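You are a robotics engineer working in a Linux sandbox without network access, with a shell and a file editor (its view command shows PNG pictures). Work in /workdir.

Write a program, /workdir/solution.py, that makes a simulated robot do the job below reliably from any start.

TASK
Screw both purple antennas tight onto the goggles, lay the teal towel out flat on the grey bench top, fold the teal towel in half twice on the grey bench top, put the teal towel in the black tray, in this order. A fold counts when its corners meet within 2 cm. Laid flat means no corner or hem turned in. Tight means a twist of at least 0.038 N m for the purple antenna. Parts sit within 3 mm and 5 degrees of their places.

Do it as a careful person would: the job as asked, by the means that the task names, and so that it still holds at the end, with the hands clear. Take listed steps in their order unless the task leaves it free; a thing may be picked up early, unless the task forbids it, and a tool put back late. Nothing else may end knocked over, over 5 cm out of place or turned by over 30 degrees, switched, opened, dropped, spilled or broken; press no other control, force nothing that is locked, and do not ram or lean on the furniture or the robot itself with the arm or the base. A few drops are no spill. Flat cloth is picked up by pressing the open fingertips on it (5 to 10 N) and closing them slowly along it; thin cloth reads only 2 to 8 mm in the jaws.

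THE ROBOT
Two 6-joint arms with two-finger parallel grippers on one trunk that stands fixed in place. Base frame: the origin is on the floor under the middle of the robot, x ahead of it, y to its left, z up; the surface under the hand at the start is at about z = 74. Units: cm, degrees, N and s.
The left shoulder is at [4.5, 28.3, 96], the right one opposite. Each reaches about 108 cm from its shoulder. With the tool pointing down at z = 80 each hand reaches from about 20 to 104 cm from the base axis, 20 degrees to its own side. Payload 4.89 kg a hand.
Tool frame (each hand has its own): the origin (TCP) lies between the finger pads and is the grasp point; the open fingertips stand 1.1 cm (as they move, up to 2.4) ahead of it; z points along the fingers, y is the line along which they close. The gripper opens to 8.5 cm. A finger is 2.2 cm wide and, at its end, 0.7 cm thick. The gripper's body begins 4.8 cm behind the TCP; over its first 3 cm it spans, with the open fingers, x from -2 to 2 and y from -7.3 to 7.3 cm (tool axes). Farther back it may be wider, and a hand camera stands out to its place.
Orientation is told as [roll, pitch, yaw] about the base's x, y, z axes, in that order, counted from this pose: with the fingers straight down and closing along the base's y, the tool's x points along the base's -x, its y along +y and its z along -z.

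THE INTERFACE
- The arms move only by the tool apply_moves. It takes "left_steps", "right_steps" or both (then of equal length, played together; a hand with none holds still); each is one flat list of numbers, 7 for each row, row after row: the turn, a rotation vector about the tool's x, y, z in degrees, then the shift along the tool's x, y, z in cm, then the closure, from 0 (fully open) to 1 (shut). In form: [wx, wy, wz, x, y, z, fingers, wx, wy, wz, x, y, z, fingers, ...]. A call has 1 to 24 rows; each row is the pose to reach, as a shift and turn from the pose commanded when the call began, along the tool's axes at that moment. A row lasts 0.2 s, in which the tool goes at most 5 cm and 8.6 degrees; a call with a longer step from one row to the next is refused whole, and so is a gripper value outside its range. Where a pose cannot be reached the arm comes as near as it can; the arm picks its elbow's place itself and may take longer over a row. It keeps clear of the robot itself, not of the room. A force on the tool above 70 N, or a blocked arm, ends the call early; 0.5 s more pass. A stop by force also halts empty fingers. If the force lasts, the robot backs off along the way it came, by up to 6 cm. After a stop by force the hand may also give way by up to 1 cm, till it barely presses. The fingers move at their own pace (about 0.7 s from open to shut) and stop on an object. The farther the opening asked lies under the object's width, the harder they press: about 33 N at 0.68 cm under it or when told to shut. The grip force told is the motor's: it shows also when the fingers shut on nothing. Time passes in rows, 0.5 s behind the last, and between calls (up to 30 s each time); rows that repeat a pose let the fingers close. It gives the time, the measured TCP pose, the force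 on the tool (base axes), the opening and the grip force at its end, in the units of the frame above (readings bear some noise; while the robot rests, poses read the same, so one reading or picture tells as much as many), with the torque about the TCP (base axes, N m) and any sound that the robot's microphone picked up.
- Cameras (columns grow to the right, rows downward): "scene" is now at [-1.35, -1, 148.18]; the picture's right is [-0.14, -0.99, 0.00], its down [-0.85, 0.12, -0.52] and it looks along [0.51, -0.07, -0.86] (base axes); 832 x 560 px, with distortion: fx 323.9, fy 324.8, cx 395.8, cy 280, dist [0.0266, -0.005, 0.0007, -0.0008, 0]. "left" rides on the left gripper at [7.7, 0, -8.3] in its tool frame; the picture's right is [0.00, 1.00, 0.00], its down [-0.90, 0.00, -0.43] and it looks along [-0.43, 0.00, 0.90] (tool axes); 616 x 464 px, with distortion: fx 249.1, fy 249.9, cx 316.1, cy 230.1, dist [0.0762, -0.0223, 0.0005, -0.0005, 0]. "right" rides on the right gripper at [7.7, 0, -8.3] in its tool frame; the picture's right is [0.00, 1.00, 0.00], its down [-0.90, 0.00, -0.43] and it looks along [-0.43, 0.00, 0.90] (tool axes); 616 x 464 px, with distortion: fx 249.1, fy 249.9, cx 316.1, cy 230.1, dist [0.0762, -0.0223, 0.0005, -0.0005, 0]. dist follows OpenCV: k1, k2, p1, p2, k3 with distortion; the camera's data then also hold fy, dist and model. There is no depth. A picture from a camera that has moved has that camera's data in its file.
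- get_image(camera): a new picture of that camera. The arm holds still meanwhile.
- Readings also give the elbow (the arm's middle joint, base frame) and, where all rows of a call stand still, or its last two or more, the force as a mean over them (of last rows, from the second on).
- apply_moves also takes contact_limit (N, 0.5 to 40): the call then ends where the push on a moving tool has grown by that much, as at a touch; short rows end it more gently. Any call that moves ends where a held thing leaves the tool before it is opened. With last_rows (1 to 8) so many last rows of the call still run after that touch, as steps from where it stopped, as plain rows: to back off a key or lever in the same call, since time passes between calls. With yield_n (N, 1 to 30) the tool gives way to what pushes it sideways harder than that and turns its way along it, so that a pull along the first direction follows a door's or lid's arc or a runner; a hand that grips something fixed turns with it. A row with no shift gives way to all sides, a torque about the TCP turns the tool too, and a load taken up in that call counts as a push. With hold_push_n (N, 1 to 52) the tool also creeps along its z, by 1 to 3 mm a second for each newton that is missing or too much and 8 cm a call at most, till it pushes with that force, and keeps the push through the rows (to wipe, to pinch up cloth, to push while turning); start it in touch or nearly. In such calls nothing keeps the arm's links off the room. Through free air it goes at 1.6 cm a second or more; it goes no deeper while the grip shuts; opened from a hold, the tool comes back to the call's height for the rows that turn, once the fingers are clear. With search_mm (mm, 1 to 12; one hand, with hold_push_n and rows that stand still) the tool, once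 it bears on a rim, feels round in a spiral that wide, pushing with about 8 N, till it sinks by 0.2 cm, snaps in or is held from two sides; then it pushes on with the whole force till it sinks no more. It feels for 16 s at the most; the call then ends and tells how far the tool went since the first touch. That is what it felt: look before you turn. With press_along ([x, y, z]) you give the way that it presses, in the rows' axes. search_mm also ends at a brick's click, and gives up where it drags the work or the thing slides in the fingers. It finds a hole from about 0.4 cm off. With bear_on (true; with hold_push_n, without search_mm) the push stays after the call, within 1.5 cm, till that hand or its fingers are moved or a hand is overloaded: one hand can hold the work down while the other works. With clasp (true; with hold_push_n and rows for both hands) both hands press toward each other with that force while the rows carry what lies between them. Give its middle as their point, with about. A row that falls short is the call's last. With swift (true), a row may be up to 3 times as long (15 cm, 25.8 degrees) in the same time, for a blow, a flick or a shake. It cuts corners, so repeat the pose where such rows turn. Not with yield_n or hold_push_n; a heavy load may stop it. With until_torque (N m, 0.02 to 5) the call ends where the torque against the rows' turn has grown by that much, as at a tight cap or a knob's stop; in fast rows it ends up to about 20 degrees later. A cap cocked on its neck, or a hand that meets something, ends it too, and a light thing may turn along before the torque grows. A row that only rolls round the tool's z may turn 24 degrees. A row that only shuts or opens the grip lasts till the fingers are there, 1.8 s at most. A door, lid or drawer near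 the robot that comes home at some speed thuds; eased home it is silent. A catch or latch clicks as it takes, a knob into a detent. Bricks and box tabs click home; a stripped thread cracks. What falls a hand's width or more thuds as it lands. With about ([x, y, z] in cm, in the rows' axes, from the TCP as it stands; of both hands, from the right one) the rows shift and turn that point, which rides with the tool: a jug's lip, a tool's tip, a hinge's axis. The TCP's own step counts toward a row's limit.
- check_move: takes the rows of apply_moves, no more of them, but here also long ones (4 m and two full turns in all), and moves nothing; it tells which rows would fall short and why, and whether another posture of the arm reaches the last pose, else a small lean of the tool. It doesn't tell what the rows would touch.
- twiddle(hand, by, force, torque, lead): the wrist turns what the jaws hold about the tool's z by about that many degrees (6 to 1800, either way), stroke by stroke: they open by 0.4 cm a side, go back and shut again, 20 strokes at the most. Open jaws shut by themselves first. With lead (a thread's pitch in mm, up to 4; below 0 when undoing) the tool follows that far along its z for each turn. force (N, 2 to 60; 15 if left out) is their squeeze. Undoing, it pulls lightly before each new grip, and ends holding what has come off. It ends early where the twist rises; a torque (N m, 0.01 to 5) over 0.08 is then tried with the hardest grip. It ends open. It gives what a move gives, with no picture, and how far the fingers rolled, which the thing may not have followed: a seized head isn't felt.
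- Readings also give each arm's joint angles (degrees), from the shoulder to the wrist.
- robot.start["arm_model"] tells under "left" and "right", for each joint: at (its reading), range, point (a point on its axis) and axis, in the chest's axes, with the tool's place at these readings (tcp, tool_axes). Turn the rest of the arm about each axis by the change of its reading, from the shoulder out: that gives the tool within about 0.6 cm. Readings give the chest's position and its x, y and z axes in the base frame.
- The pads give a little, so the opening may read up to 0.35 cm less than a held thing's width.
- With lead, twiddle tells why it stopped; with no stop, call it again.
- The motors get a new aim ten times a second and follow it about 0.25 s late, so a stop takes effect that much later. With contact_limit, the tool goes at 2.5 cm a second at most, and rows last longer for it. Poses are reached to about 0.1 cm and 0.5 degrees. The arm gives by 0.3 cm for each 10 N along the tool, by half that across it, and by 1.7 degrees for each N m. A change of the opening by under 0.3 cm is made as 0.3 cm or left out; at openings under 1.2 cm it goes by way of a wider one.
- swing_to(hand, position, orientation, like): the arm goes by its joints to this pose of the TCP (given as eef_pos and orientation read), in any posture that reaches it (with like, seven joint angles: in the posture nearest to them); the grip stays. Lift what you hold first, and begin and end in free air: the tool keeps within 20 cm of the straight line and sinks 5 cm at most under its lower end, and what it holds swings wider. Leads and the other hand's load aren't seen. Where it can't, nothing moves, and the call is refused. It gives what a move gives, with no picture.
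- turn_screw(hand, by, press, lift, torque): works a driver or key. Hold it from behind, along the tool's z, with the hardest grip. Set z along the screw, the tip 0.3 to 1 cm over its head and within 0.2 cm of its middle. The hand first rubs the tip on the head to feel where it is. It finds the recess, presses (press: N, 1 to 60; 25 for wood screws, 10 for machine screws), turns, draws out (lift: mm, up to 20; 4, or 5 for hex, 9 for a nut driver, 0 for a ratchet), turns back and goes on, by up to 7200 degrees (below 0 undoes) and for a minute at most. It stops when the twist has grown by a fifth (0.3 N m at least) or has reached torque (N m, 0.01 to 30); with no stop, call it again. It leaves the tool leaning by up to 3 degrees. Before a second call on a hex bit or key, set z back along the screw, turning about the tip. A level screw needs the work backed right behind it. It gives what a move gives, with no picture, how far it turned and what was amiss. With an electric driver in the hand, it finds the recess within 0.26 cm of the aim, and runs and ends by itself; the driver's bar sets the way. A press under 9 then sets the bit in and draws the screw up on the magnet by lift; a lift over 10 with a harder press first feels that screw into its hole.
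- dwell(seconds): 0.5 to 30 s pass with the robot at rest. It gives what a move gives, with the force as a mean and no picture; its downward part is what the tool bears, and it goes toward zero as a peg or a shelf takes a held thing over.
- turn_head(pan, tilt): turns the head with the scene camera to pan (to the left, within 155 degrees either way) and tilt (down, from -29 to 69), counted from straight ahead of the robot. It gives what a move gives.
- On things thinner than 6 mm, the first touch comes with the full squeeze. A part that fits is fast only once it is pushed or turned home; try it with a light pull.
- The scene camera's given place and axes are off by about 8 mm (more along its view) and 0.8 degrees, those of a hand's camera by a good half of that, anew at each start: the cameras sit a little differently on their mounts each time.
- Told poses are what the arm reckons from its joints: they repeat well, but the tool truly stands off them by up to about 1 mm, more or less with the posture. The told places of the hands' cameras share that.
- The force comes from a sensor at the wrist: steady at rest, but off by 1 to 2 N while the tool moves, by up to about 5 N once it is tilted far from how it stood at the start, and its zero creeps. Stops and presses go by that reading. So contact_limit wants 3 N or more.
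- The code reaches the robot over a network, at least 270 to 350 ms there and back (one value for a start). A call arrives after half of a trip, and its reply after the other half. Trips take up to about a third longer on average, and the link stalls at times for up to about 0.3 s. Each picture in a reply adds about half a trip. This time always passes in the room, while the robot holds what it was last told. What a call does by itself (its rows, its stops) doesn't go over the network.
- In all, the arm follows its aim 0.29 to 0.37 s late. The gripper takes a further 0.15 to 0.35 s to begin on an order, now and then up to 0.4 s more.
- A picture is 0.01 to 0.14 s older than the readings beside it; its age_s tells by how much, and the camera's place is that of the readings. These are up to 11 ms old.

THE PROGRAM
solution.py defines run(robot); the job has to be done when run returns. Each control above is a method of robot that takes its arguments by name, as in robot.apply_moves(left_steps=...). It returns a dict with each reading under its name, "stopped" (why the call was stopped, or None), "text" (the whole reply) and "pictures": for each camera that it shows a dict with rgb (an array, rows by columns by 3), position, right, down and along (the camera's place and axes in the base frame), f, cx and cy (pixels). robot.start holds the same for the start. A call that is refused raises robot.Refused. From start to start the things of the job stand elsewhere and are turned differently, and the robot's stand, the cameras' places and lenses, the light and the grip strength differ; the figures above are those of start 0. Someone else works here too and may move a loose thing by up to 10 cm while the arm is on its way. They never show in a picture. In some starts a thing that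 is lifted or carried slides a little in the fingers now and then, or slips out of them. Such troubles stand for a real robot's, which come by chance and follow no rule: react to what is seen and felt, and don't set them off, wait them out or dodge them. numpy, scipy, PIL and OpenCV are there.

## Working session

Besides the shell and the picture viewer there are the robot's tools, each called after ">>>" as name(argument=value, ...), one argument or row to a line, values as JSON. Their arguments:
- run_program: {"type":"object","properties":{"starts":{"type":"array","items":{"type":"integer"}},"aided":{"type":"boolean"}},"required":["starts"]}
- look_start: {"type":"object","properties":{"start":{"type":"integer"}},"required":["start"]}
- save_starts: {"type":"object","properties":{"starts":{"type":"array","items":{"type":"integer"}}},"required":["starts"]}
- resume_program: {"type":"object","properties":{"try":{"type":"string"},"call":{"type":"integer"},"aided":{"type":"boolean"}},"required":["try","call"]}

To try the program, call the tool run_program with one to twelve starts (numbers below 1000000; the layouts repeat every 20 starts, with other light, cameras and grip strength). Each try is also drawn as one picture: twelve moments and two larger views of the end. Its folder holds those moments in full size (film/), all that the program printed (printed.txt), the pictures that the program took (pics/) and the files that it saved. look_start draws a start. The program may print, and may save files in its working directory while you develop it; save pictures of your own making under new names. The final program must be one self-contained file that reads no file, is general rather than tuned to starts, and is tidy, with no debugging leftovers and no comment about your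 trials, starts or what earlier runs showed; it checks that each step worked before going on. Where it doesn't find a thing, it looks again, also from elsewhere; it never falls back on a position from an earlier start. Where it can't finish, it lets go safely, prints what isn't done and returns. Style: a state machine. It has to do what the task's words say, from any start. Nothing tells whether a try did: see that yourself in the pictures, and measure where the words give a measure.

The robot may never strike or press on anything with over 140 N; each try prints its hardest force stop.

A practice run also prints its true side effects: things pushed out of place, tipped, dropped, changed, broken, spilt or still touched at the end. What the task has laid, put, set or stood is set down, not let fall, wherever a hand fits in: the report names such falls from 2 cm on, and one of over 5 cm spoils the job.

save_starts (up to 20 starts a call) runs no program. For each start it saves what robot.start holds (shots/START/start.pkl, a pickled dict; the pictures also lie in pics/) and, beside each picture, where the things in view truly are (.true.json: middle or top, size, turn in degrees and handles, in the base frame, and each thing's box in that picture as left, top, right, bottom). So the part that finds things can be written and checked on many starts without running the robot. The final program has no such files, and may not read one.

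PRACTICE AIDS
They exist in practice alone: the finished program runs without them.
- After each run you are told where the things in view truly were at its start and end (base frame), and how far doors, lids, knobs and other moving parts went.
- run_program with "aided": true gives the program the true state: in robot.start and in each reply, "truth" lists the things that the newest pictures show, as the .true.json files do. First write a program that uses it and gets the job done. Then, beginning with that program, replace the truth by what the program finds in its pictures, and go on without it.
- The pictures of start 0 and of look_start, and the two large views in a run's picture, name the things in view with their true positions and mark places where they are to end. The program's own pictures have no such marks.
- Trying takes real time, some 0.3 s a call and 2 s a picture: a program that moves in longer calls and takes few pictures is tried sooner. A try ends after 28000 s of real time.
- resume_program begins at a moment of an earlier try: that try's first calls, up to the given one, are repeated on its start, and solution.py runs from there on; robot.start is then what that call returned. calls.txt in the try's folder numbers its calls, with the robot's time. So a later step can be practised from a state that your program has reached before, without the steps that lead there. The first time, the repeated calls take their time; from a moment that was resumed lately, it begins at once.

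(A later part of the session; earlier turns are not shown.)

```bash
cd /workdir; cat src/c_arms.py src/e_site.py
```

```text
# ---------------------------------------------------------------- the arms

class Pose:
    """A place and attitude of a TCP, with the jaws' opening."""

    def __init__(self, position, axes, opening):
        self.position, self.axes, self.opening = np.array(position, float), axes, float(opening)

    def but(self, position=None, axes=None, opening=None, shift=(0, 0, 0)):
        return Pose((self.position if position is None else np.array(position, float)) + shift,
                    self.axes if axes is None else axes, self.opening if opening is None else opening)


class Arms:
    """Moves the two hands between poses of the base frame and takes their pictures."""

    def __init__(self, robot):
        self.robot = robot
        self.reading = robot.dwell(seconds=0.5)
        self.aim = {hand: self.measured(hand) for hand in HANDS}
        self.mount = {}
        self.root = {hand: np.array([6.0, 42.0 * SIDE[hand], 0.0]) + self.reading["chest position"] for hand in HANDS}

    def measured(self, hand, opening=None):
        axes = Rotation.from_euler("xyz", self.reading[hand + "_orientation"], degrees=True).as_matrix()
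        return Pose(self.reading[hand + "_eef_pos"], axes @ FINGERS_DOWN,
                    min(self.width(hand), JAW_MAX) if opening is None else opening)

    def width(self, hand):
        return self.reading[hand + "_gripper_width"]

    def holds(self, hand):
        return self.aim[hand].opening < 0.1 and self.width(hand) > 0.1

    def force(self, hand):
        return np.array(self.reading[hand + "_ft_force"], float)

    def yaw(self, hand):
        return split_attitude(self.aim[hand].axes)[0]

    def facing(self, hand, position):
        """The yaw at which the wrist stands in the middle of its range."""
        out = position[:2] - self.root[hand][:2]
        return azimuth(out) + SIDE[hand] * np.degrees(np.arcsin(min(1.0, WRIST_OFFSET / norm(out))))

    def wrist_turn(self, hand, position, yaw):
        return wrap(yaw - self.facing(hand, position))

    def easier_yaw(self, hand, place, yaw, later_place=None, later_turn=0.0):
        """The yaw or its opposite, whichever leaves the wrist more room here and after a later turn."""
        swing = 0.0 if later_place is None else wrap(self.facing(hand, later_place) - self.facing(hand, place))

        def strain(choice):
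            now = self.wrist_turn(hand, place, choice)
            return max(abs(now), abs(now + later_turn - swing))

        return min((yaw, yaw + 180.0), key=strain)

    def reaches(self, hand, position, axes=FINGERS_DOWN):
        wrist = position - HAND_LENGTH * axes[:, 2]
        across = at(heading(self.facing(hand, wrist) + 90.0), 0.0)
        wrist = wrist + WRIST_BACK * unit(np.cross(across, axes[:, 2])) + SIDE[hand] * WRIST_OFFSET * across
        return norm(wrist - self.root[hand]) < ARM_SPAN

    def cramped(self, hand, position, axes=FINGERS_DOWN):
        """By how much the wrist would stand too near the arm's root."""
        out = position - HAND_LENGTH * axes[:, 2] - self.root[hand]
        return ARM_NEAR - 0.4 * max(out[2] - 7.0, 0.0) - norm(out[:2])

    def upright(self, hand, position, yaw, opening):
        """A pose with the fingers down, or leaning as little as the arm's reach demands."""
        position = np.array(position, float)
        cramped = self.cramped(hand, position)
        if cramped > 0:
            tilt = np.degrees(np.arcsin(min(cramped / HAND_LENGTH, 0.8)))
            return Pose(position, attitude(yaw, tilt, azimuth(self.root[hand] - position)), opening)
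        for tilt in range(0, 65, 5):
            axes = attitude(yaw, tilt, self.facing(hand, position))
            if self.reaches(hand, position, axes):
                return Pose(position, axes, opening)
        raise Setback("a place is out of reach")

    def paths(self, goals, step, least=1):
        """Rows that lead the hands through their poses in step, the wrists staying within their range."""
        goals = {hand: goal if isinstance(goal, list) else [goal] for hand, goal in goals.items()}
        rows, last = {hand: [] for hand in goals}, dict(self.aim)
        for k in range(max(map(len, goals.values()))):
            legs, count = {}, least
            for hand, poses in goals.items():
                goal = poses[min(k, len(poses) - 1)]
                start, end = self.coordinates(hand, last[hand]), self.coordinates(hand, goal)
                legs[hand], last[hand] = (start, end - start), goal
                shift, rotation = norm((end - start)[:3]), norm((end - start)[3:6])
                only_rolls = len(goals) == 1 and norm((end - start)[:5]) < 1e-6
                count = max(count, int(np.ceil(max(shift / step, rotation / (22.0 if only_rolls else 7.6)))))
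            for hand, (start, change) in legs.items():
                for q in start + change * np.arange(1, count + 1)[:, None] / count:
                    lean = Rotation.from_rotvec([q[3], q[4], 0], degrees=True).as_matrix()
                    rows[hand].append(Pose(q[:3], lean @ attitude(q[5]), q[6] if least > 1 else last[hand].opening))
        return rows

    def coordinates(self, hand, pose):
        yaw, tilt = split_attitude(pose.axes)
        yaw = self.facing(hand, pose.position) + self.wrist_turn(hand, pose.position, yaw)
        return np.concatenate([pose.position, tilt[:2], [yaw, pose.opening]])

    def numbers(self, hand, rows):
        base, flat = self.aim[hand], []
        for row in rows:
            flat += [*Rotation.from_matrix(base.axes.T @ row.axes).as_rotvec(degrees=True),
                     *(base.axes.T @ (row.position - base.position)), np.clip(1 - row.opening / JAW_MAX, 0, 1)]
        return [float(value) for value in flat]

    def note(self, reply, hands=()):
        """Take in a reply; the named hands are aimed anew at where they stand."""
        self.reading = reply
        for hand in hands:
            self.aim[hand] = self.measured(hand, self.aim[hand].opening)
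        return reply

    def rest(self, seconds=0.5, hands=()):
        self.note(self.robot.dwell(seconds=seconds), hands)

    def miss(self, hand, pose):
        """How far the hand stands from a pose: cm, degrees."""
        now = self.measured(hand)
        return np.array([norm(now.position - pose.position),
                         np.degrees(Rotation.from_matrix(now.axes.T @ pose.axes).magnitude())])

    def play(self, rows, **options):
        """Play the hands' rows together; returns why they ended early, or None."""
        length = len(next(iter(rows.values())))
        size = int(np.ceil(length / np.ceil(length / 24)))
        for first in range(0, length, size):
            part = {hand: poses[first:first + size] for hand, poses in rows.items()}
            steps = {hand + "_steps": self.numbers(hand, poses) for hand, poses in part.items()}
            self.reading = reply = self.robot.apply_moves(**steps, **options)
            self.aim.update({hand: poses[-1] for hand, poses in part.items()})
            stopped = reply["stopped"]
            if stopped or "hold_push_n" in options:
                self.note(reply, part)
            elif any(np.any(self.miss(hand, self.aim[hand]) > (1.2, 4.0)) for hand in part):
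                self.note(reply, part)
                stopped = "the arm fell short"
            if stopped:
                log("STOP", stopped[:140], reply["text"][:0 if "left the tool" in stopped else 900].replace("\n", " | "))  # dev
                return stopped
        return None

    def move(self, goals, step=4.5):
        """Move through free air; goals maps each hand to a pose or a list of poses."""
        stopped = self.play(self.paths(goals, step))
        if stopped:
            raise Setback("a move was stopped: " + stopped)

    def touch(self, hand, depth, step=0.2):
        """Sink by this much at most; returns whether the hand met something."""
        return bool(self.play(self.paths({hand: self.aim[hand].but(shift=-depth * UP)}, step), contact_limit=3.0))

    def jaws(self, openings, rows=1, **options):
        goals = {hand: self.aim[hand].but(opening=width) for hand, width in openings.items()}
        return self.play(self.paths(goals, 1.0, least=rows), **options)

    def view(self, camera):
        return View(self.robot.get_image(camera=camera)["pictures"][camera], self.mount.get(camera))

    def calibrate(self, hand):
        """Learn how the camera sits on the open hand; returns whether the pads showed well enough."""
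        self.mount.pop(hand, None)
        self.rest()
        pose = self.measured(hand)
        self.mount[hand], agreement = fit_mount(self.view(hand), pose.position, pose.axes, self.width(hand))
        log("mount", hand, self.mount[hand].round(2), agreement)  # dev
        return agreement > 0.35


# ---------------------------------------------------------------- seeing the bench and what stands on it

def share(values):
    """The mean of values, of which those out of sight count as nought."""
    return float(np.mean(np.nan_to_num(values)))


class Goggles:
    """The goggles, known by their two studs; bare holds those that bear no antenna."""

    def __init__(self, studs, bare):
        self.studs, self.bare = studs, bare
        self.along = unit(studs[1] - studs[0])
        self.forward = heading(azimuth(self.along) - 90.0)
        self.middle = (studs[0] + studs[1]) / 2 - STUD_FORWARD * self.forward

    def outline(self, angles=np.arange(0, 360, 9), margin=0.0):
        angles = np.radians(angles)[:, None]
        return (self.middle + (GOGGLES_LONG / 2 + margin) * np.cos(angles) * self.along
                + (GOGGLES_SHORT / 2 + margin) * np.sin(angles) * self.forward)


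def find_goggles(view, z):
    """Two studs, bare or capped, that stand on white with a black strap behind them."""
    capped = view.places("purple", z + SEATED_FOOT + CAP_OVER_FOOT - 0.2)
    bare = [place for place in view.places("gold", z + STUD_TOP - 0.5) if all(norm(place - c) > 1.6 for c in capped)]
    ring = np.array([heading(angle) for angle in range(0, 360, 20)])
    on_white = [(place, is_bare) for places, is_bare in ((bare, True), (capped, False)) for place in places
                if share(view.look_up(view.light > 1.2 * view.grey, place + 1.3 * ring, z + GOGGLES_TOP)) > 0.4]
    black, best, least = view.blackness(), None, 0.45
    for pair in itertools.permutations(on_white, 2):
        if abs(norm(pair[0][0] - pair[1][0]) - STUD_GAP) < 1.2:
            goggles = Goggles([place for place, _ in pair], [place for place, is_bare in pair if is_bare])
            strap = np.array([goggles.outline(np.arange(215, 326, 5), margin) for margin in np.arange(-1.6, 0.7, 0.25)])
            merit = share(np.nan_to_num(view.look_up(black, strap, z + 2.5)).max(axis=0))
            if merit > least:
                best, least = goggles, merit
    return best


def tray_rim(middle, bearing, margin=0.0):
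    """Points along the four sides of the tray's rim."""
    run = np.linspace(-0.9, 0.9, 25)[:, None]
    along, across = (TRAY_LONG / 2 + margin) * heading(bearing), (TRAY_SHORT / 2 + margin) * heading(bearing + 90.0)
    return middle + np.array([along + run * across, across + run * along, -along + run * across, -across + run * along])


def find_tray(view, z):
    """The middle and the bearing of the black rectangle that the tray's rim draws."""
    cell, black = 0.5, view.blackness()
    places = grid(view.position[:2] + (8.0, 0.0), 50.0, cell)
    plan = np.nan_to_num(view.look_up(black, places, z + TRAY_HEIGHT)).astype(np.float32)
    guesses = []
    for bearing in range(-90, 90, 3):
        kernel = np.zeros((91, 91), np.float32)
        for margin, weight in ((-0.2, 0.01), (0.9, -0.006)):
            np.add.at(kernel, tuple(np.round(tray_rim(0.0, bearing, margin).reshape(-1, 2).T / cell).astype(int) + 45), weight)
        fit = cv2.filter2D(plan, -1, kernel, borderType=cv2.BORDER_CONSTANT)
        guesses.append((fit.max(), *places.reshape(-1, 2)[fit.argmax()], bearing))
    _, *middle, bearing = max(guesses)
    sides = sorted(map(share, view.look_up(black, tray_rim(middle, bearing, -0.2), z + TRAY_HEIGHT)))
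    return (np.array(middle), float(bearing)) if sides[1] > 0.55 and max(guesses)[0] > 0.33 else None


def find_front(view, z, behind):
    """The x, short of a place on the bench, at which the floor gives way to the lighter top all along."""
    places = grid(behind + (-34.0, 18.0), 32.0, 0.25)
    plan = view.look_up(np.log(view.light), places, z)
    steps = np.median(np.nan_to_num(plan[4:] - plan[:-4]), axis=1)
    k = int(np.argmax(ndimage.uniform_filter1d(steps, 3)))
    return float(places[k + 2, 0, 0]) if steps[k] > 0.12 else None


def find_paint(view, name, z):
    """The places that a large thing of this paint covers."""
    places = grid(view.position[:2], 60.0, 0.5)
    return places[ndimage.binary_opening(view.look_up(view.paint(name), places, z + 1.8) > 0.5, np.ones((4, 4)))]


def find_caps(view, z, goggles):
    """The places of the antennas that are not on the goggles."""
    return [view.on_plane(spot, z + CAP_WIDTH / 2)[0] for spot in view.spots("purple", 20)
            if all(norm(view.on_plane(spot, z + SEATED_FOOT + CAP_OVER_FOOT)[0] - stud) > 1.6 for stud in goggles.studs)]


class Site:
    """Finds the bench and the things that stand on it, and the lane that they leave for the towel."""

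    LOOKOUTS = ((37, -20), (52, -40), (66, -25), (42, 0), (42, -55), (62, -55), (62, 0), (80, -25), (32, -15))

    def __init__(self, arms):
        self.arms, self.z = arms, BENCH_ABOUT
        self.parking = {LEFT: (42.0, 50.0), RIGHT: (45.0, -28.0)}

    def views(self, near=None, height=33.0):
        """The right hand's pictures, first of a likely place, then from one lookout after the other."""
        arms = self.arms
        for place in ([] if near is None else [near]) + list(self.LOOKOUTS):
            pose = arms.upright(RIGHT, at(place, self.z + height), 0.0, 0.0 if arms.holds(RIGHT) else JAW_MAX)
            risen = arms.aim[RIGHT].but(at(arms.aim[RIGHT].position, max(arms.aim[RIGHT].position[2], self.z + 14.0)))
            arms.move({RIGHT: [risen, pose]})
            yield arms.view(RIGHT)

    def search(self, what, find, near=None, height=33.0):
        for view in self.views(near, height):
            found = find(view)
            if found is not None:
                return found
        raise Setback(what + " cannot be seen")

    def survey(self):
        goggles = front = tray = None
        wood = teal = np.zeros((0, 2))
        caps = []
        for count, view in enumerate(self.views()):
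            goggles, tray = goggles or find_goggles(view, self.z), tray or find_tray(view, self.z)
            if goggles:
                front = front or find_front(view, self.z, goggles.middle)
                wood = max(wood, [place for place in find_paint(view, "wood", self.z) if norm(place - goggles.middle) < 40.0], key=len)
                teal = max(teal, find_paint(view, "teal", self.z), key=len)
                caps = max(caps, find_caps(view, self.z, goggles), key=len)
            if goggles and front and tray and (count > 1 or len(wood) > 100 and len(caps) >= len(goggles.bare)):
                break
        else:
            raise Setback("the goggles, the tray or the bench's edge cannot be seen")
        self.goggles, self.front, (self.tray, self.tray_heading) = goggles, front, tray
        self.wood, self.teal, self.caps = wood, teal, caps
        self.near = max(front + 3.5, 37.0)
        self.right = max(self.obstacles()[:, 1].max() + 10.0, -8.0)
        self.parking[RIGHT] = (45.0, min(-28.0, self.right - 35.0))

    def find_tray_again(self):
        """Look at the tray from right above it."""
        self.tray, self.tray_heading = self.search("the tray", lambda view: find_tray(view, self.z), self.tray - (1.0, 0.0))

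    def in_tray(self, places):
        inside = np.abs((places - self.tray) @ np.array([heading(self.tray_heading), heading(self.tray_heading + 90.0)]).T)
        return bool(np.all(inside < (TRAY_LONG / 2 + 0.5, TRAY_SHORT / 2 + 0.5)))

    def obstacles(self):
        return np.vstack([self.goggles.outline(), *self.wood, *tray_rim(self.tray, self.tray_heading)])

    def clearance(self, place):
        return float(np.linalg.norm(self.obstacles() - place, axis=1).min())

    def free_spot(self):
        """A place behind the other things at which the right hand has room to lean to either side."""
        others = np.vstack([self.obstacles(), self.teal, *self.caps])
        spots = [np.array([self.front + depth, self.tray[1] + aside]) for depth in range(36, 56, 2) for aside in range(0, 26, 2)]
        spots = [spot for spot in spots if self.arms.reaches(RIGHT, at(spot + (3.0, 0.0), self.z + 16.0))]
        if not spots:
            raise Setback("no free place of the bench is within reach")
        return max(spots, key=lambda spot: min(np.linalg.norm(others - spot, axis=1).min(), 10.0)
                   - 0.05 * norm(spot - self.goggles.middle))

    def feel_top(self, place):
        """Learn the bench's height by touching it."""
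        arms = self.arms
        above = arms.upright(RIGHT, at(place, self.z + 14.0), 0.0, 0.0)
        arms.move({RIGHT: [above, above.but(at(place, self.z + TIP_SHUT + 2.0))]})
        touched = arms.touch(RIGHT, 4.0)
        z = arms.measured(RIGHT).position[2] - TIP_SHUT
        arms.move({RIGHT: above})
        if not touched:
            raise Setback("the bench's top was not felt")
        self.z = z
```

```bash
cd /workdir; cat src/f_antenna.py
```

```text
# ---------------------------------------------------------------- handling the antennas

class Antenna:
    """A loose antenna: the middles of its cap and of its nut, and the views that showed them."""

    def __init__(self, cap, nut, views):
        self.cap, self.nut, self.views = cap, nut, views
        self.axis = unit(cap - nut)
        self.bearing = azimuth(self.axis)
        self.slope = float(np.degrees(np.arcsin(self.axis[2])))

    def clutter(self, z):
        """The places round it that neither view shows as bare bench."""
        places = grid(self.cap[:2], 8.0, 0.1).reshape(-1, 2)
        bare = np.any([view.look_up(view.clutter(), places, z + 0.3) < 0.5 for view in self.views], axis=0)
        along, across = ((places - self.cap[:2]) @ heading(self.bearing + angle) for angle in (0.0, 90.0))
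        own = (along < 1.45) & (along > -norm((self.cap - self.nut)[:2]) - 1.15) & (np.abs(across) < 1.15)
        return places[~bare & ~own]

    def grips(self, z):
        """Ways to take it from above as (place, yaw, opening), those that leave the fingers most room first."""
        way, aside = heading(self.bearing), heading(self.bearing + 90.0)
        choices = [(self.cap[:2] + slide * way + shift * aside, self.bearing + skew, 3.1,
                    0.3 * abs(slide) + 0.6 * abs(shift) + 0.012 * abs(skew))
                   for slide in (0.0, 0.4, -0.4, 0.8) for shift in (0.0, 0.35, -0.35) for skew in (0, 15, -15, 30, -30)]
        if abs(self.slope) < 15.0:
            choices += [(self.cap[:2] - 1.3 * way + shift * aside, self.bearing + 90.0, ANTENNA_LENGTH + 1.4, 0.45 + 0.6 * abs(shift))
                        for shift in (0.0, 0.35, -0.35)]
        clutter = self.clutter(z)

        def merit(choice):
            place, yaw, opening, cost = choice
            beyond = np.abs((clutter - place) @ np.array([heading(yaw), heading(yaw + 90.0)]).T) - (PAD_HALF_WIDTH, opening / 2 + 0.8)
            gaps = np.linalg.norm(np.maximum(beyond, 0.0), axis=1)
            return gaps.min(initial=0.8) - min(0.01 * np.sum(gaps == 0), 2.0) - cost

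        return [choice[:3] for choice in sorted(choices, key=merit, reverse=True)]


class AntennaWork:
    """Brings an antenna to a free spot, stands it on its nut, takes it from above and screws it onto a stud."""

    LAID_BEARING = 90.0
    CARRY = 10.5
    GRIP_OVER_FOOT = 5.0

    def __init__(self, arms, site):
        self.arms, self.site, self.spot = arms, site, site.free_spot()

    def lift(self, height):
        aim = self.arms.aim[RIGHT]
        self.arms.move({RIGHT: aim.but(at(aim.position, max(aim.position[2], self.site.z + height)))})

    def look_twice(self, place, height, opening, wrist_turns):
        """Two views from opposite sides; the errors of the camera's mount cancel between them."""
        arms, views = self.arms, []
        for wrist_turn in wrist_turns:
            position = at(place, self.site.z + height)
            arms.move({RIGHT: arms.upright(RIGHT, position, arms.facing(RIGHT, position) + wrist_turn, opening)})
            views.append(arms.view(RIGHT))
        return views

    def examine(self, place, attempt=0):
        """The loose antenna at about this place, or None."""
        arms, z = self.arms, self.site.z
        first = 90.0 + (0.0, 60.0, -60.0)[attempt % 3]
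        turns = sorted((first, first - 180.0), key=lambda t: abs(t - arms.wrist_turn(RIGHT, arms.aim[RIGHT].position, arms.yaw(RIGHT))))
        views = self.look_twice(place, 13.0, JAW_MAX, turns)
        caps = [cap for cap in sightings(views, "purple") if norm(cap[:2] - place) < 4.0 and -1.0 < cap[2] - z < 7.0]
        if not caps:
            return None
        cap = min(caps, key=lambda cap: norm(cap[:2] - place) + 0.3 * abs(cap[2] - z))
        nuts = sightings(views, "gold")
        if cap[2] - z > 2.6 and any(norm((nut - cap)[:2]) < 0.7 for nut in nuts):
            log("EXAM stands", cap.round(2), ants(arms))  # dev
            return Antenna(at(cap, z + CAP_OVER_FOOT), at(cap, z + CAP_OVER_FOOT - CAP_TO_NUT), views)
        nut = min(nuts, key=lambda nut: abs(norm(nut - cap) - CAP_TO_NUT), default=None)
        log("EXAM", cap.round(2), None if nut is None else nut.round(2), ants(arms))  # dev
        if nut is None or abs(norm(nut - cap) - CAP_TO_NUT) > 1.0:
            return None
        low = min(cap[2] - CAP_WIDTH / 2, nut[2] - 0.65)
        settle = (z - low) * UP if low < z + 1.2 else 0.0
        return Antenna(cap + settle, nut + settle, views)

    def close_on(self, *widths):
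        """Shut the jaws gently and make sure that they hold something of one of these widths."""
        self.arms.jaws({RIGHT: min(widths[0], self.arms.aim[RIGHT].opening) - 0.7}, rows=4)
        self.arms.jaws({RIGHT: 0.0})
        log("  closed", brief(self.arms, RIGHT))  # dev
        self.confirm(*widths)

    def confirm(self, *widths):
        if not any(-0.45 < self.arms.width(RIGHT) - width < 0.5 for width in widths):
            raise Setback("the antenna is not in the fingers")

    def set_down(self, pose, opening):
        """Lower what is held till it meets the bench, at about this pose, and let go."""
        arms = self.arms
        arms.move({RIGHT: [pose.but(at(pose.position, arms.aim[RIGHT].position[2])), pose.but(shift=1.0 * UP)]}, step=3.5)
        held = arms.holds(RIGHT)
        if not arms.touch(RIGHT, 2.0) or not held:
            raise Setback("the antenna was not set down")
        log("  set down %.2f" % (arms.measured(RIGHT).position[2] - pose.position[2]), brief(arms, RIGHT))  # dev
        arms.jaws({RIGHT: arms.width(RIGHT)})
        arms.jaws({RIGHT: opening}, rows=6)
        self.lift(13.0)

    def fetch(self, antenna, attempt):
        """Take a lying antenna from above and lay it down at the free spot, turned for the next grip."""
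        arms, z = self.arms, self.site.z
        grips = antenna.grips(z)
        place, yaw, opening = grips[(0, 0, 6, 15, 30)[attempt % 5]]
        endwise = opening > ANTENNA_LENGTH
        turning = wrap(self.LAID_BEARING - antenna.bearing if endwise else self.LAID_BEARING - yaw)
        yaw, turning = min(((yaw + flip, turning - share * turning) for flip in (0.0, 180.0) for share in (0.0, 0.5)),
                           key=lambda choice: max(abs(arms.wrist_turn(RIGHT, place, choice[0])),
                                                  abs(arms.wrist_turn(RIGHT, self.spot, sum(choice))), 160.0))
        axes = arms.upright(RIGHT, at(place, z + 3.0), yaw, opening).axes
        tips = at(place, max(antenna.cap[2] - CAP_WIDTH / 2, z) + 0.25)
        grip = Pose(tips - tip_length(opening - 1.4) * axes[:, 2] + PAD_HALF_WIDTH * abs(axes[2, 0]) * UP
                    + opening / 2 * abs(axes[2, 1]) * UP, axes, opening)
        log("FETCH", (place - antenna.cap[:2]).round(1), "skew %.0f open %.1f slope %.0f" % (wrap(yaw - antenna.bearing, 180), opening, antenna.slope))  # dev
        arms.move({RIGHT: [grip.but(grip.position - run * axes[:, 2]) for run in (10.0, 6.0)]})
        if arms.play(arms.paths({RIGHT: grip}, 0.5), contact_limit=4.0):
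            if arms.measured(RIGHT).position[2] > grip.position[2] + 0.6:
                raise Setback("the fingers met something beside the antenna")
            arms.move({RIGHT: arms.aim[RIGHT].but(shift=0.15 * UP)})
        width = ANTENNA_LENGTH if endwise else CAP_WIDTH
        self.close_on(width)
        grip = arms.aim[RIGHT]
        self.lift(self.CARRY + TIP_SHUT)
        self.confirm(width)
        level = turn(np.cross(UP, antenna.axis), antenna.slope * (abs(antenna.slope) > 15.0))
        swing = turn(UP, turning) @ level
        self.set_down(Pose(at(self.spot, z + CAP_WIDTH / 2) + swing @ (grip.position - antenna.cap), swing @ grip.axes, 0.0),
                      width + 1.8)

    def ready_to_stand(self, antenna):
        return (norm(antenna.cap[:2] - self.spot) < 3.5 and abs(antenna.slope) < 15.0
                and abs(wrap(antenna.bearing - self.LAID_BEARING)) < 30.0)

    def stand(self, antenna):
        """Take the cap with the fingers slanting toward the nut, turn the antenna upright and stand it on the spot."""
        arms, z = self.arms, self.site.z
        axes = attitude(antenna.bearing, 45.0, antenna.bearing + 180.0)
        grip = Pose(at(antenna.cap, z + 0.25) - axes @ (-PAD_HALF_WIDTH, 0.0, TIP_SHUT), axes, 3.6)
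        arms.move({RIGHT: [grip.but(shift=9.0 * UP), grip.but(shift=2.0 * UP)]})
        if arms.play(arms.paths({RIGHT: grip}, 0.5), contact_limit=4.0):
            arms.move({RIGHT: arms.aim[RIGHT].but(shift=0.2 * UP)})
        self.close_on(CAP_WIDTH)
        grip = arms.measured(RIGHT, 0.0)
        swing = turn(np.cross(at(heading(antenna.bearing), 0.0), UP), 90.0 - LYING_SLOPE)
        upright = Pose(at(self.spot, z + CAP_OVER_FOOT) + swing @ (grip.position - at(antenna.cap, z + CAP_WIDTH / 2)),
                       swing @ grip.axes, 0.0)
        arms.move({RIGHT: [grip.but(shift=4.0 * UP), upright.but(shift=3.0 * UP)]})
        self.confirm(CAP_WIDTH)
        self.set_down(upright, 4.4)

    def nut_in_hand(self, view):
        """Where the held antenna's nut shows in the tool frame, taken to lie midway along the pads."""
        pose, spots = self.arms.measured(RIGHT), view.spots("gold", 60, 320)
        if not spots:
            raise Setback("the antenna's nut cannot be seen in the hand")
        eye, rays = pose.axes.T @ (view.position - pose.position), view.rays(spots) @ pose.axes
        return min(eye - rays * eye[0] / rays[:, :1], key=lambda point: norm(point - (0.0, 0.0, self.GRIP_OVER_FOOT - 0.8)))

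    def take_upright(self, antenna):
        """Take a standing antenna from above; returns where its foot is in the tool frame."""
        arms = self.arms
        foot = antenna.cap - CAP_OVER_FOOT * UP
        grip = Pose(foot + self.GRIP_OVER_FOOT * UP, attitude(arms.yaw(RIGHT)), 3.4)
        arms.move({RIGHT: grip.but(shift=3.5 * UP)})
        if arms.play(arms.paths({RIGHT: grip}, 0.5), contact_limit=4.0):
            raise Setback("the fingers met the standing antenna")
        self.centre(np.array([0.0, 0.0, self.GRIP_OVER_FOOT]), foot)
        self.close_on(CAP_WIDTH)
        pose = arms.measured(RIGHT)
        return pose.axes.T @ (foot - pose.position) * (1.0, 0.0, 1.0)

    def centre(self, point, place):
        """Bring a point of the tool frame right over a place."""
        arms = self.arms
        for _ in range(3):
            pose = arms.measured(RIGHT)
            off = (place - pose.position - pose.axes @ point)[:2]
            if norm(off) < 0.04:
                return
            arms.move({RIGHT: arms.aim[RIGHT].but(shift=at(off, 0.0))})

    def locate_stud(self, nut):
        """The exact place of a bare stud; nut is where the held antenna's nut showed at first."""
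        site = self.site
        self.lift(self.CARRY + self.GRIP_OVER_FOOT)
        for attempt in range(3):
            if attempt:
                site.goggles = site.search("the goggles", lambda view: find_goggles(view, site.z), site.goggles.middle, 26.0)
            for stud in site.goggles.bare[:1]:
                views = self.look_twice(stud, STUD_TOP + self.GRIP_OVER_FOOT + 5.0, 0.0, (-15.0, 165.0))
                self.confirm(CAP_WIDTH)
                log("  nut", nut.round(2), self.nut_in_hand(views[-1]).round(2))  # dev
                if norm(self.nut_in_hand(views[-1]) - nut) > 0.4:
                    raise Setback("the antenna has slid in the fingers")
                for point in sightings(views, "gold"):
                    if norm(point[:2] - stud) < 2.5 and abs(point[2] - site.z - STUD_TOP + 0.5) < 1.2:
                        log("STUD", point.round(2), true_studs(self.arms))  # dev
                        return point[:2]
        raise Setback("no bare stud can be seen")

    def seat(self, stud, foot, nut):
        """Set the held antenna's nut over a stud; foot and nut are its places in the tool frame."""
        arms, top = self.arms, self.site.z + STUD_TOP
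        axes = attitude(arms.yaw(RIGHT))
        arms.move({RIGHT: Pose(at(stud, top + 0.7) - axes @ foot, axes, 0.0)}, step=2.0)
        self.centre(foot, stud)
        arms.touch(RIGHT, 1.8)
        for feeling in ({}, {"search_mm": 3.0}):
            arms.play({RIGHT: [arms.aim[RIGHT]] * 8}, hold_push_n=5.0, **feeling)
            slid = self.nut_in_hand(arms.view(RIGHT))[2] - nut[2]
            sunk = top - (arms.measured(RIGHT).position[2] - foot[2] - slid)
            log("SEAT sunk %.2f slid %.2f" % (sunk, slid), brief(arms, RIGHT), ants(arms))  # dev
            if 0.3 < sunk < 0.95:
                return
        self.unscrew()
        raise Setback("the nut did not go over the stud")

    def locate_seated(self, stud):
        """The antenna that stands on the stud at about this place."""
        height = self.site.z + SEATED_FOOT + CAP_OVER_FOOT
        views = self.look_twice(stud, SEATED_FOOT + 13.0, JAW_MAX, (-15.0, 165.0))
        for cap in sightings(views, "purple"):
            if norm(cap[:2] - stud) < 2.5 and abs(cap[2] - height) < 1.5:
                return Antenna(at(cap, height), at(cap, height - CAP_TO_NUT), views)
        raise Setback("no antenna stands on the stud")

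    # Screwing.

    def twist(self):
        return self.arms.reading["right_torque"][2]

    def roll(self, angles, **options):
        """Turn the held antenna in, bearing down so that the goggles stay put; returns why that ended early."""
        aim = self.arms.aim[RIGHT]
        rows = [aim.but(axes=aim.axes @ turn(UP, angle)) for angle in angles]
        return self.arms.play({RIGHT: rows}, hold_push_n=4.0, **options)

    def tighten(self, idle):
        """Turn on in small steps till the twist stands well over the idle reading; returns whether it did."""
        twists = [0.0]
        for _ in range(5):
            self.roll((3.0, 6.0, 7.0, 7.0, 7.0))
            twists.append(self.twist() - idle)
            if np.mean(twists[-2:]) > TIGHT_TWIST:
                log("TIGHT", np.round(twists, 3), ants(self.arms))  # dev
                return True
        log("NOT TIGHT", np.round(twists, 3), ants(self.arms))  # dev
        return False

    def screw(self):
        """Run the seated antenna down in long strokes and tighten it."""
        arms, idle = self.arms, [self.twist()]
        for _ in range(7):
            tight = self.roll(np.linspace(12.0, 288.0, 24), until_torque=0.04) and self.tighten(np.mean(idle))
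            log("  stroke", brief(arms, RIGHT)[:110], arms.reading["right_torque"], ants(arms))  # dev
            arms.jaws({RIGHT: 3.0})
            if tight:
                self.lift(STUD_TOP + self.CARRY)
                return
            idle.append(self.twist())
            aim = arms.aim[RIGHT]
            back = arms.wrist_turn(RIGHT, aim.position, arms.yaw(RIGHT)) - 165.0
            arms.move({RIGHT: aim.but(axes=aim.axes @ turn(UP, back))})
            idle.append(self.twist())
            self.close_on(CAP_WIDTH)
            idle.append(self.twist())
        self.unscrew()
        raise Setback("the antenna does not come tight")

    def unscrew(self):
        """Undo whatever thread has caught, so that the antenna can be lifted without the goggles."""
        self.arms.note(self.arms.robot.twiddle(hand=RIGHT, by=-1400.0, lead=-THREAD_LEAD_MM), [RIGHT])

    def let_go(self):
        """Put what the hand may hold down at the free spot, and rise with open jaws."""
        arms, z = self.arms, self.site.z
        if arms.holds(RIGHT):
            self.lift(self.CARRY + self.GRIP_OVER_FOOT)
            arms.move({RIGHT: [arms.aim[RIGHT].but(at(self.spot, z + height)) for height in (self.CARRY + self.GRIP_OVER_FOOT, 7.0)]})
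            arms.touch(RIGHT, 5.0)
        arms.jaws({RIGHT: min(arms.width(RIGHT) + 1.5, JAW_MAX)}, rows=4)
        self.lift(14.0)
```

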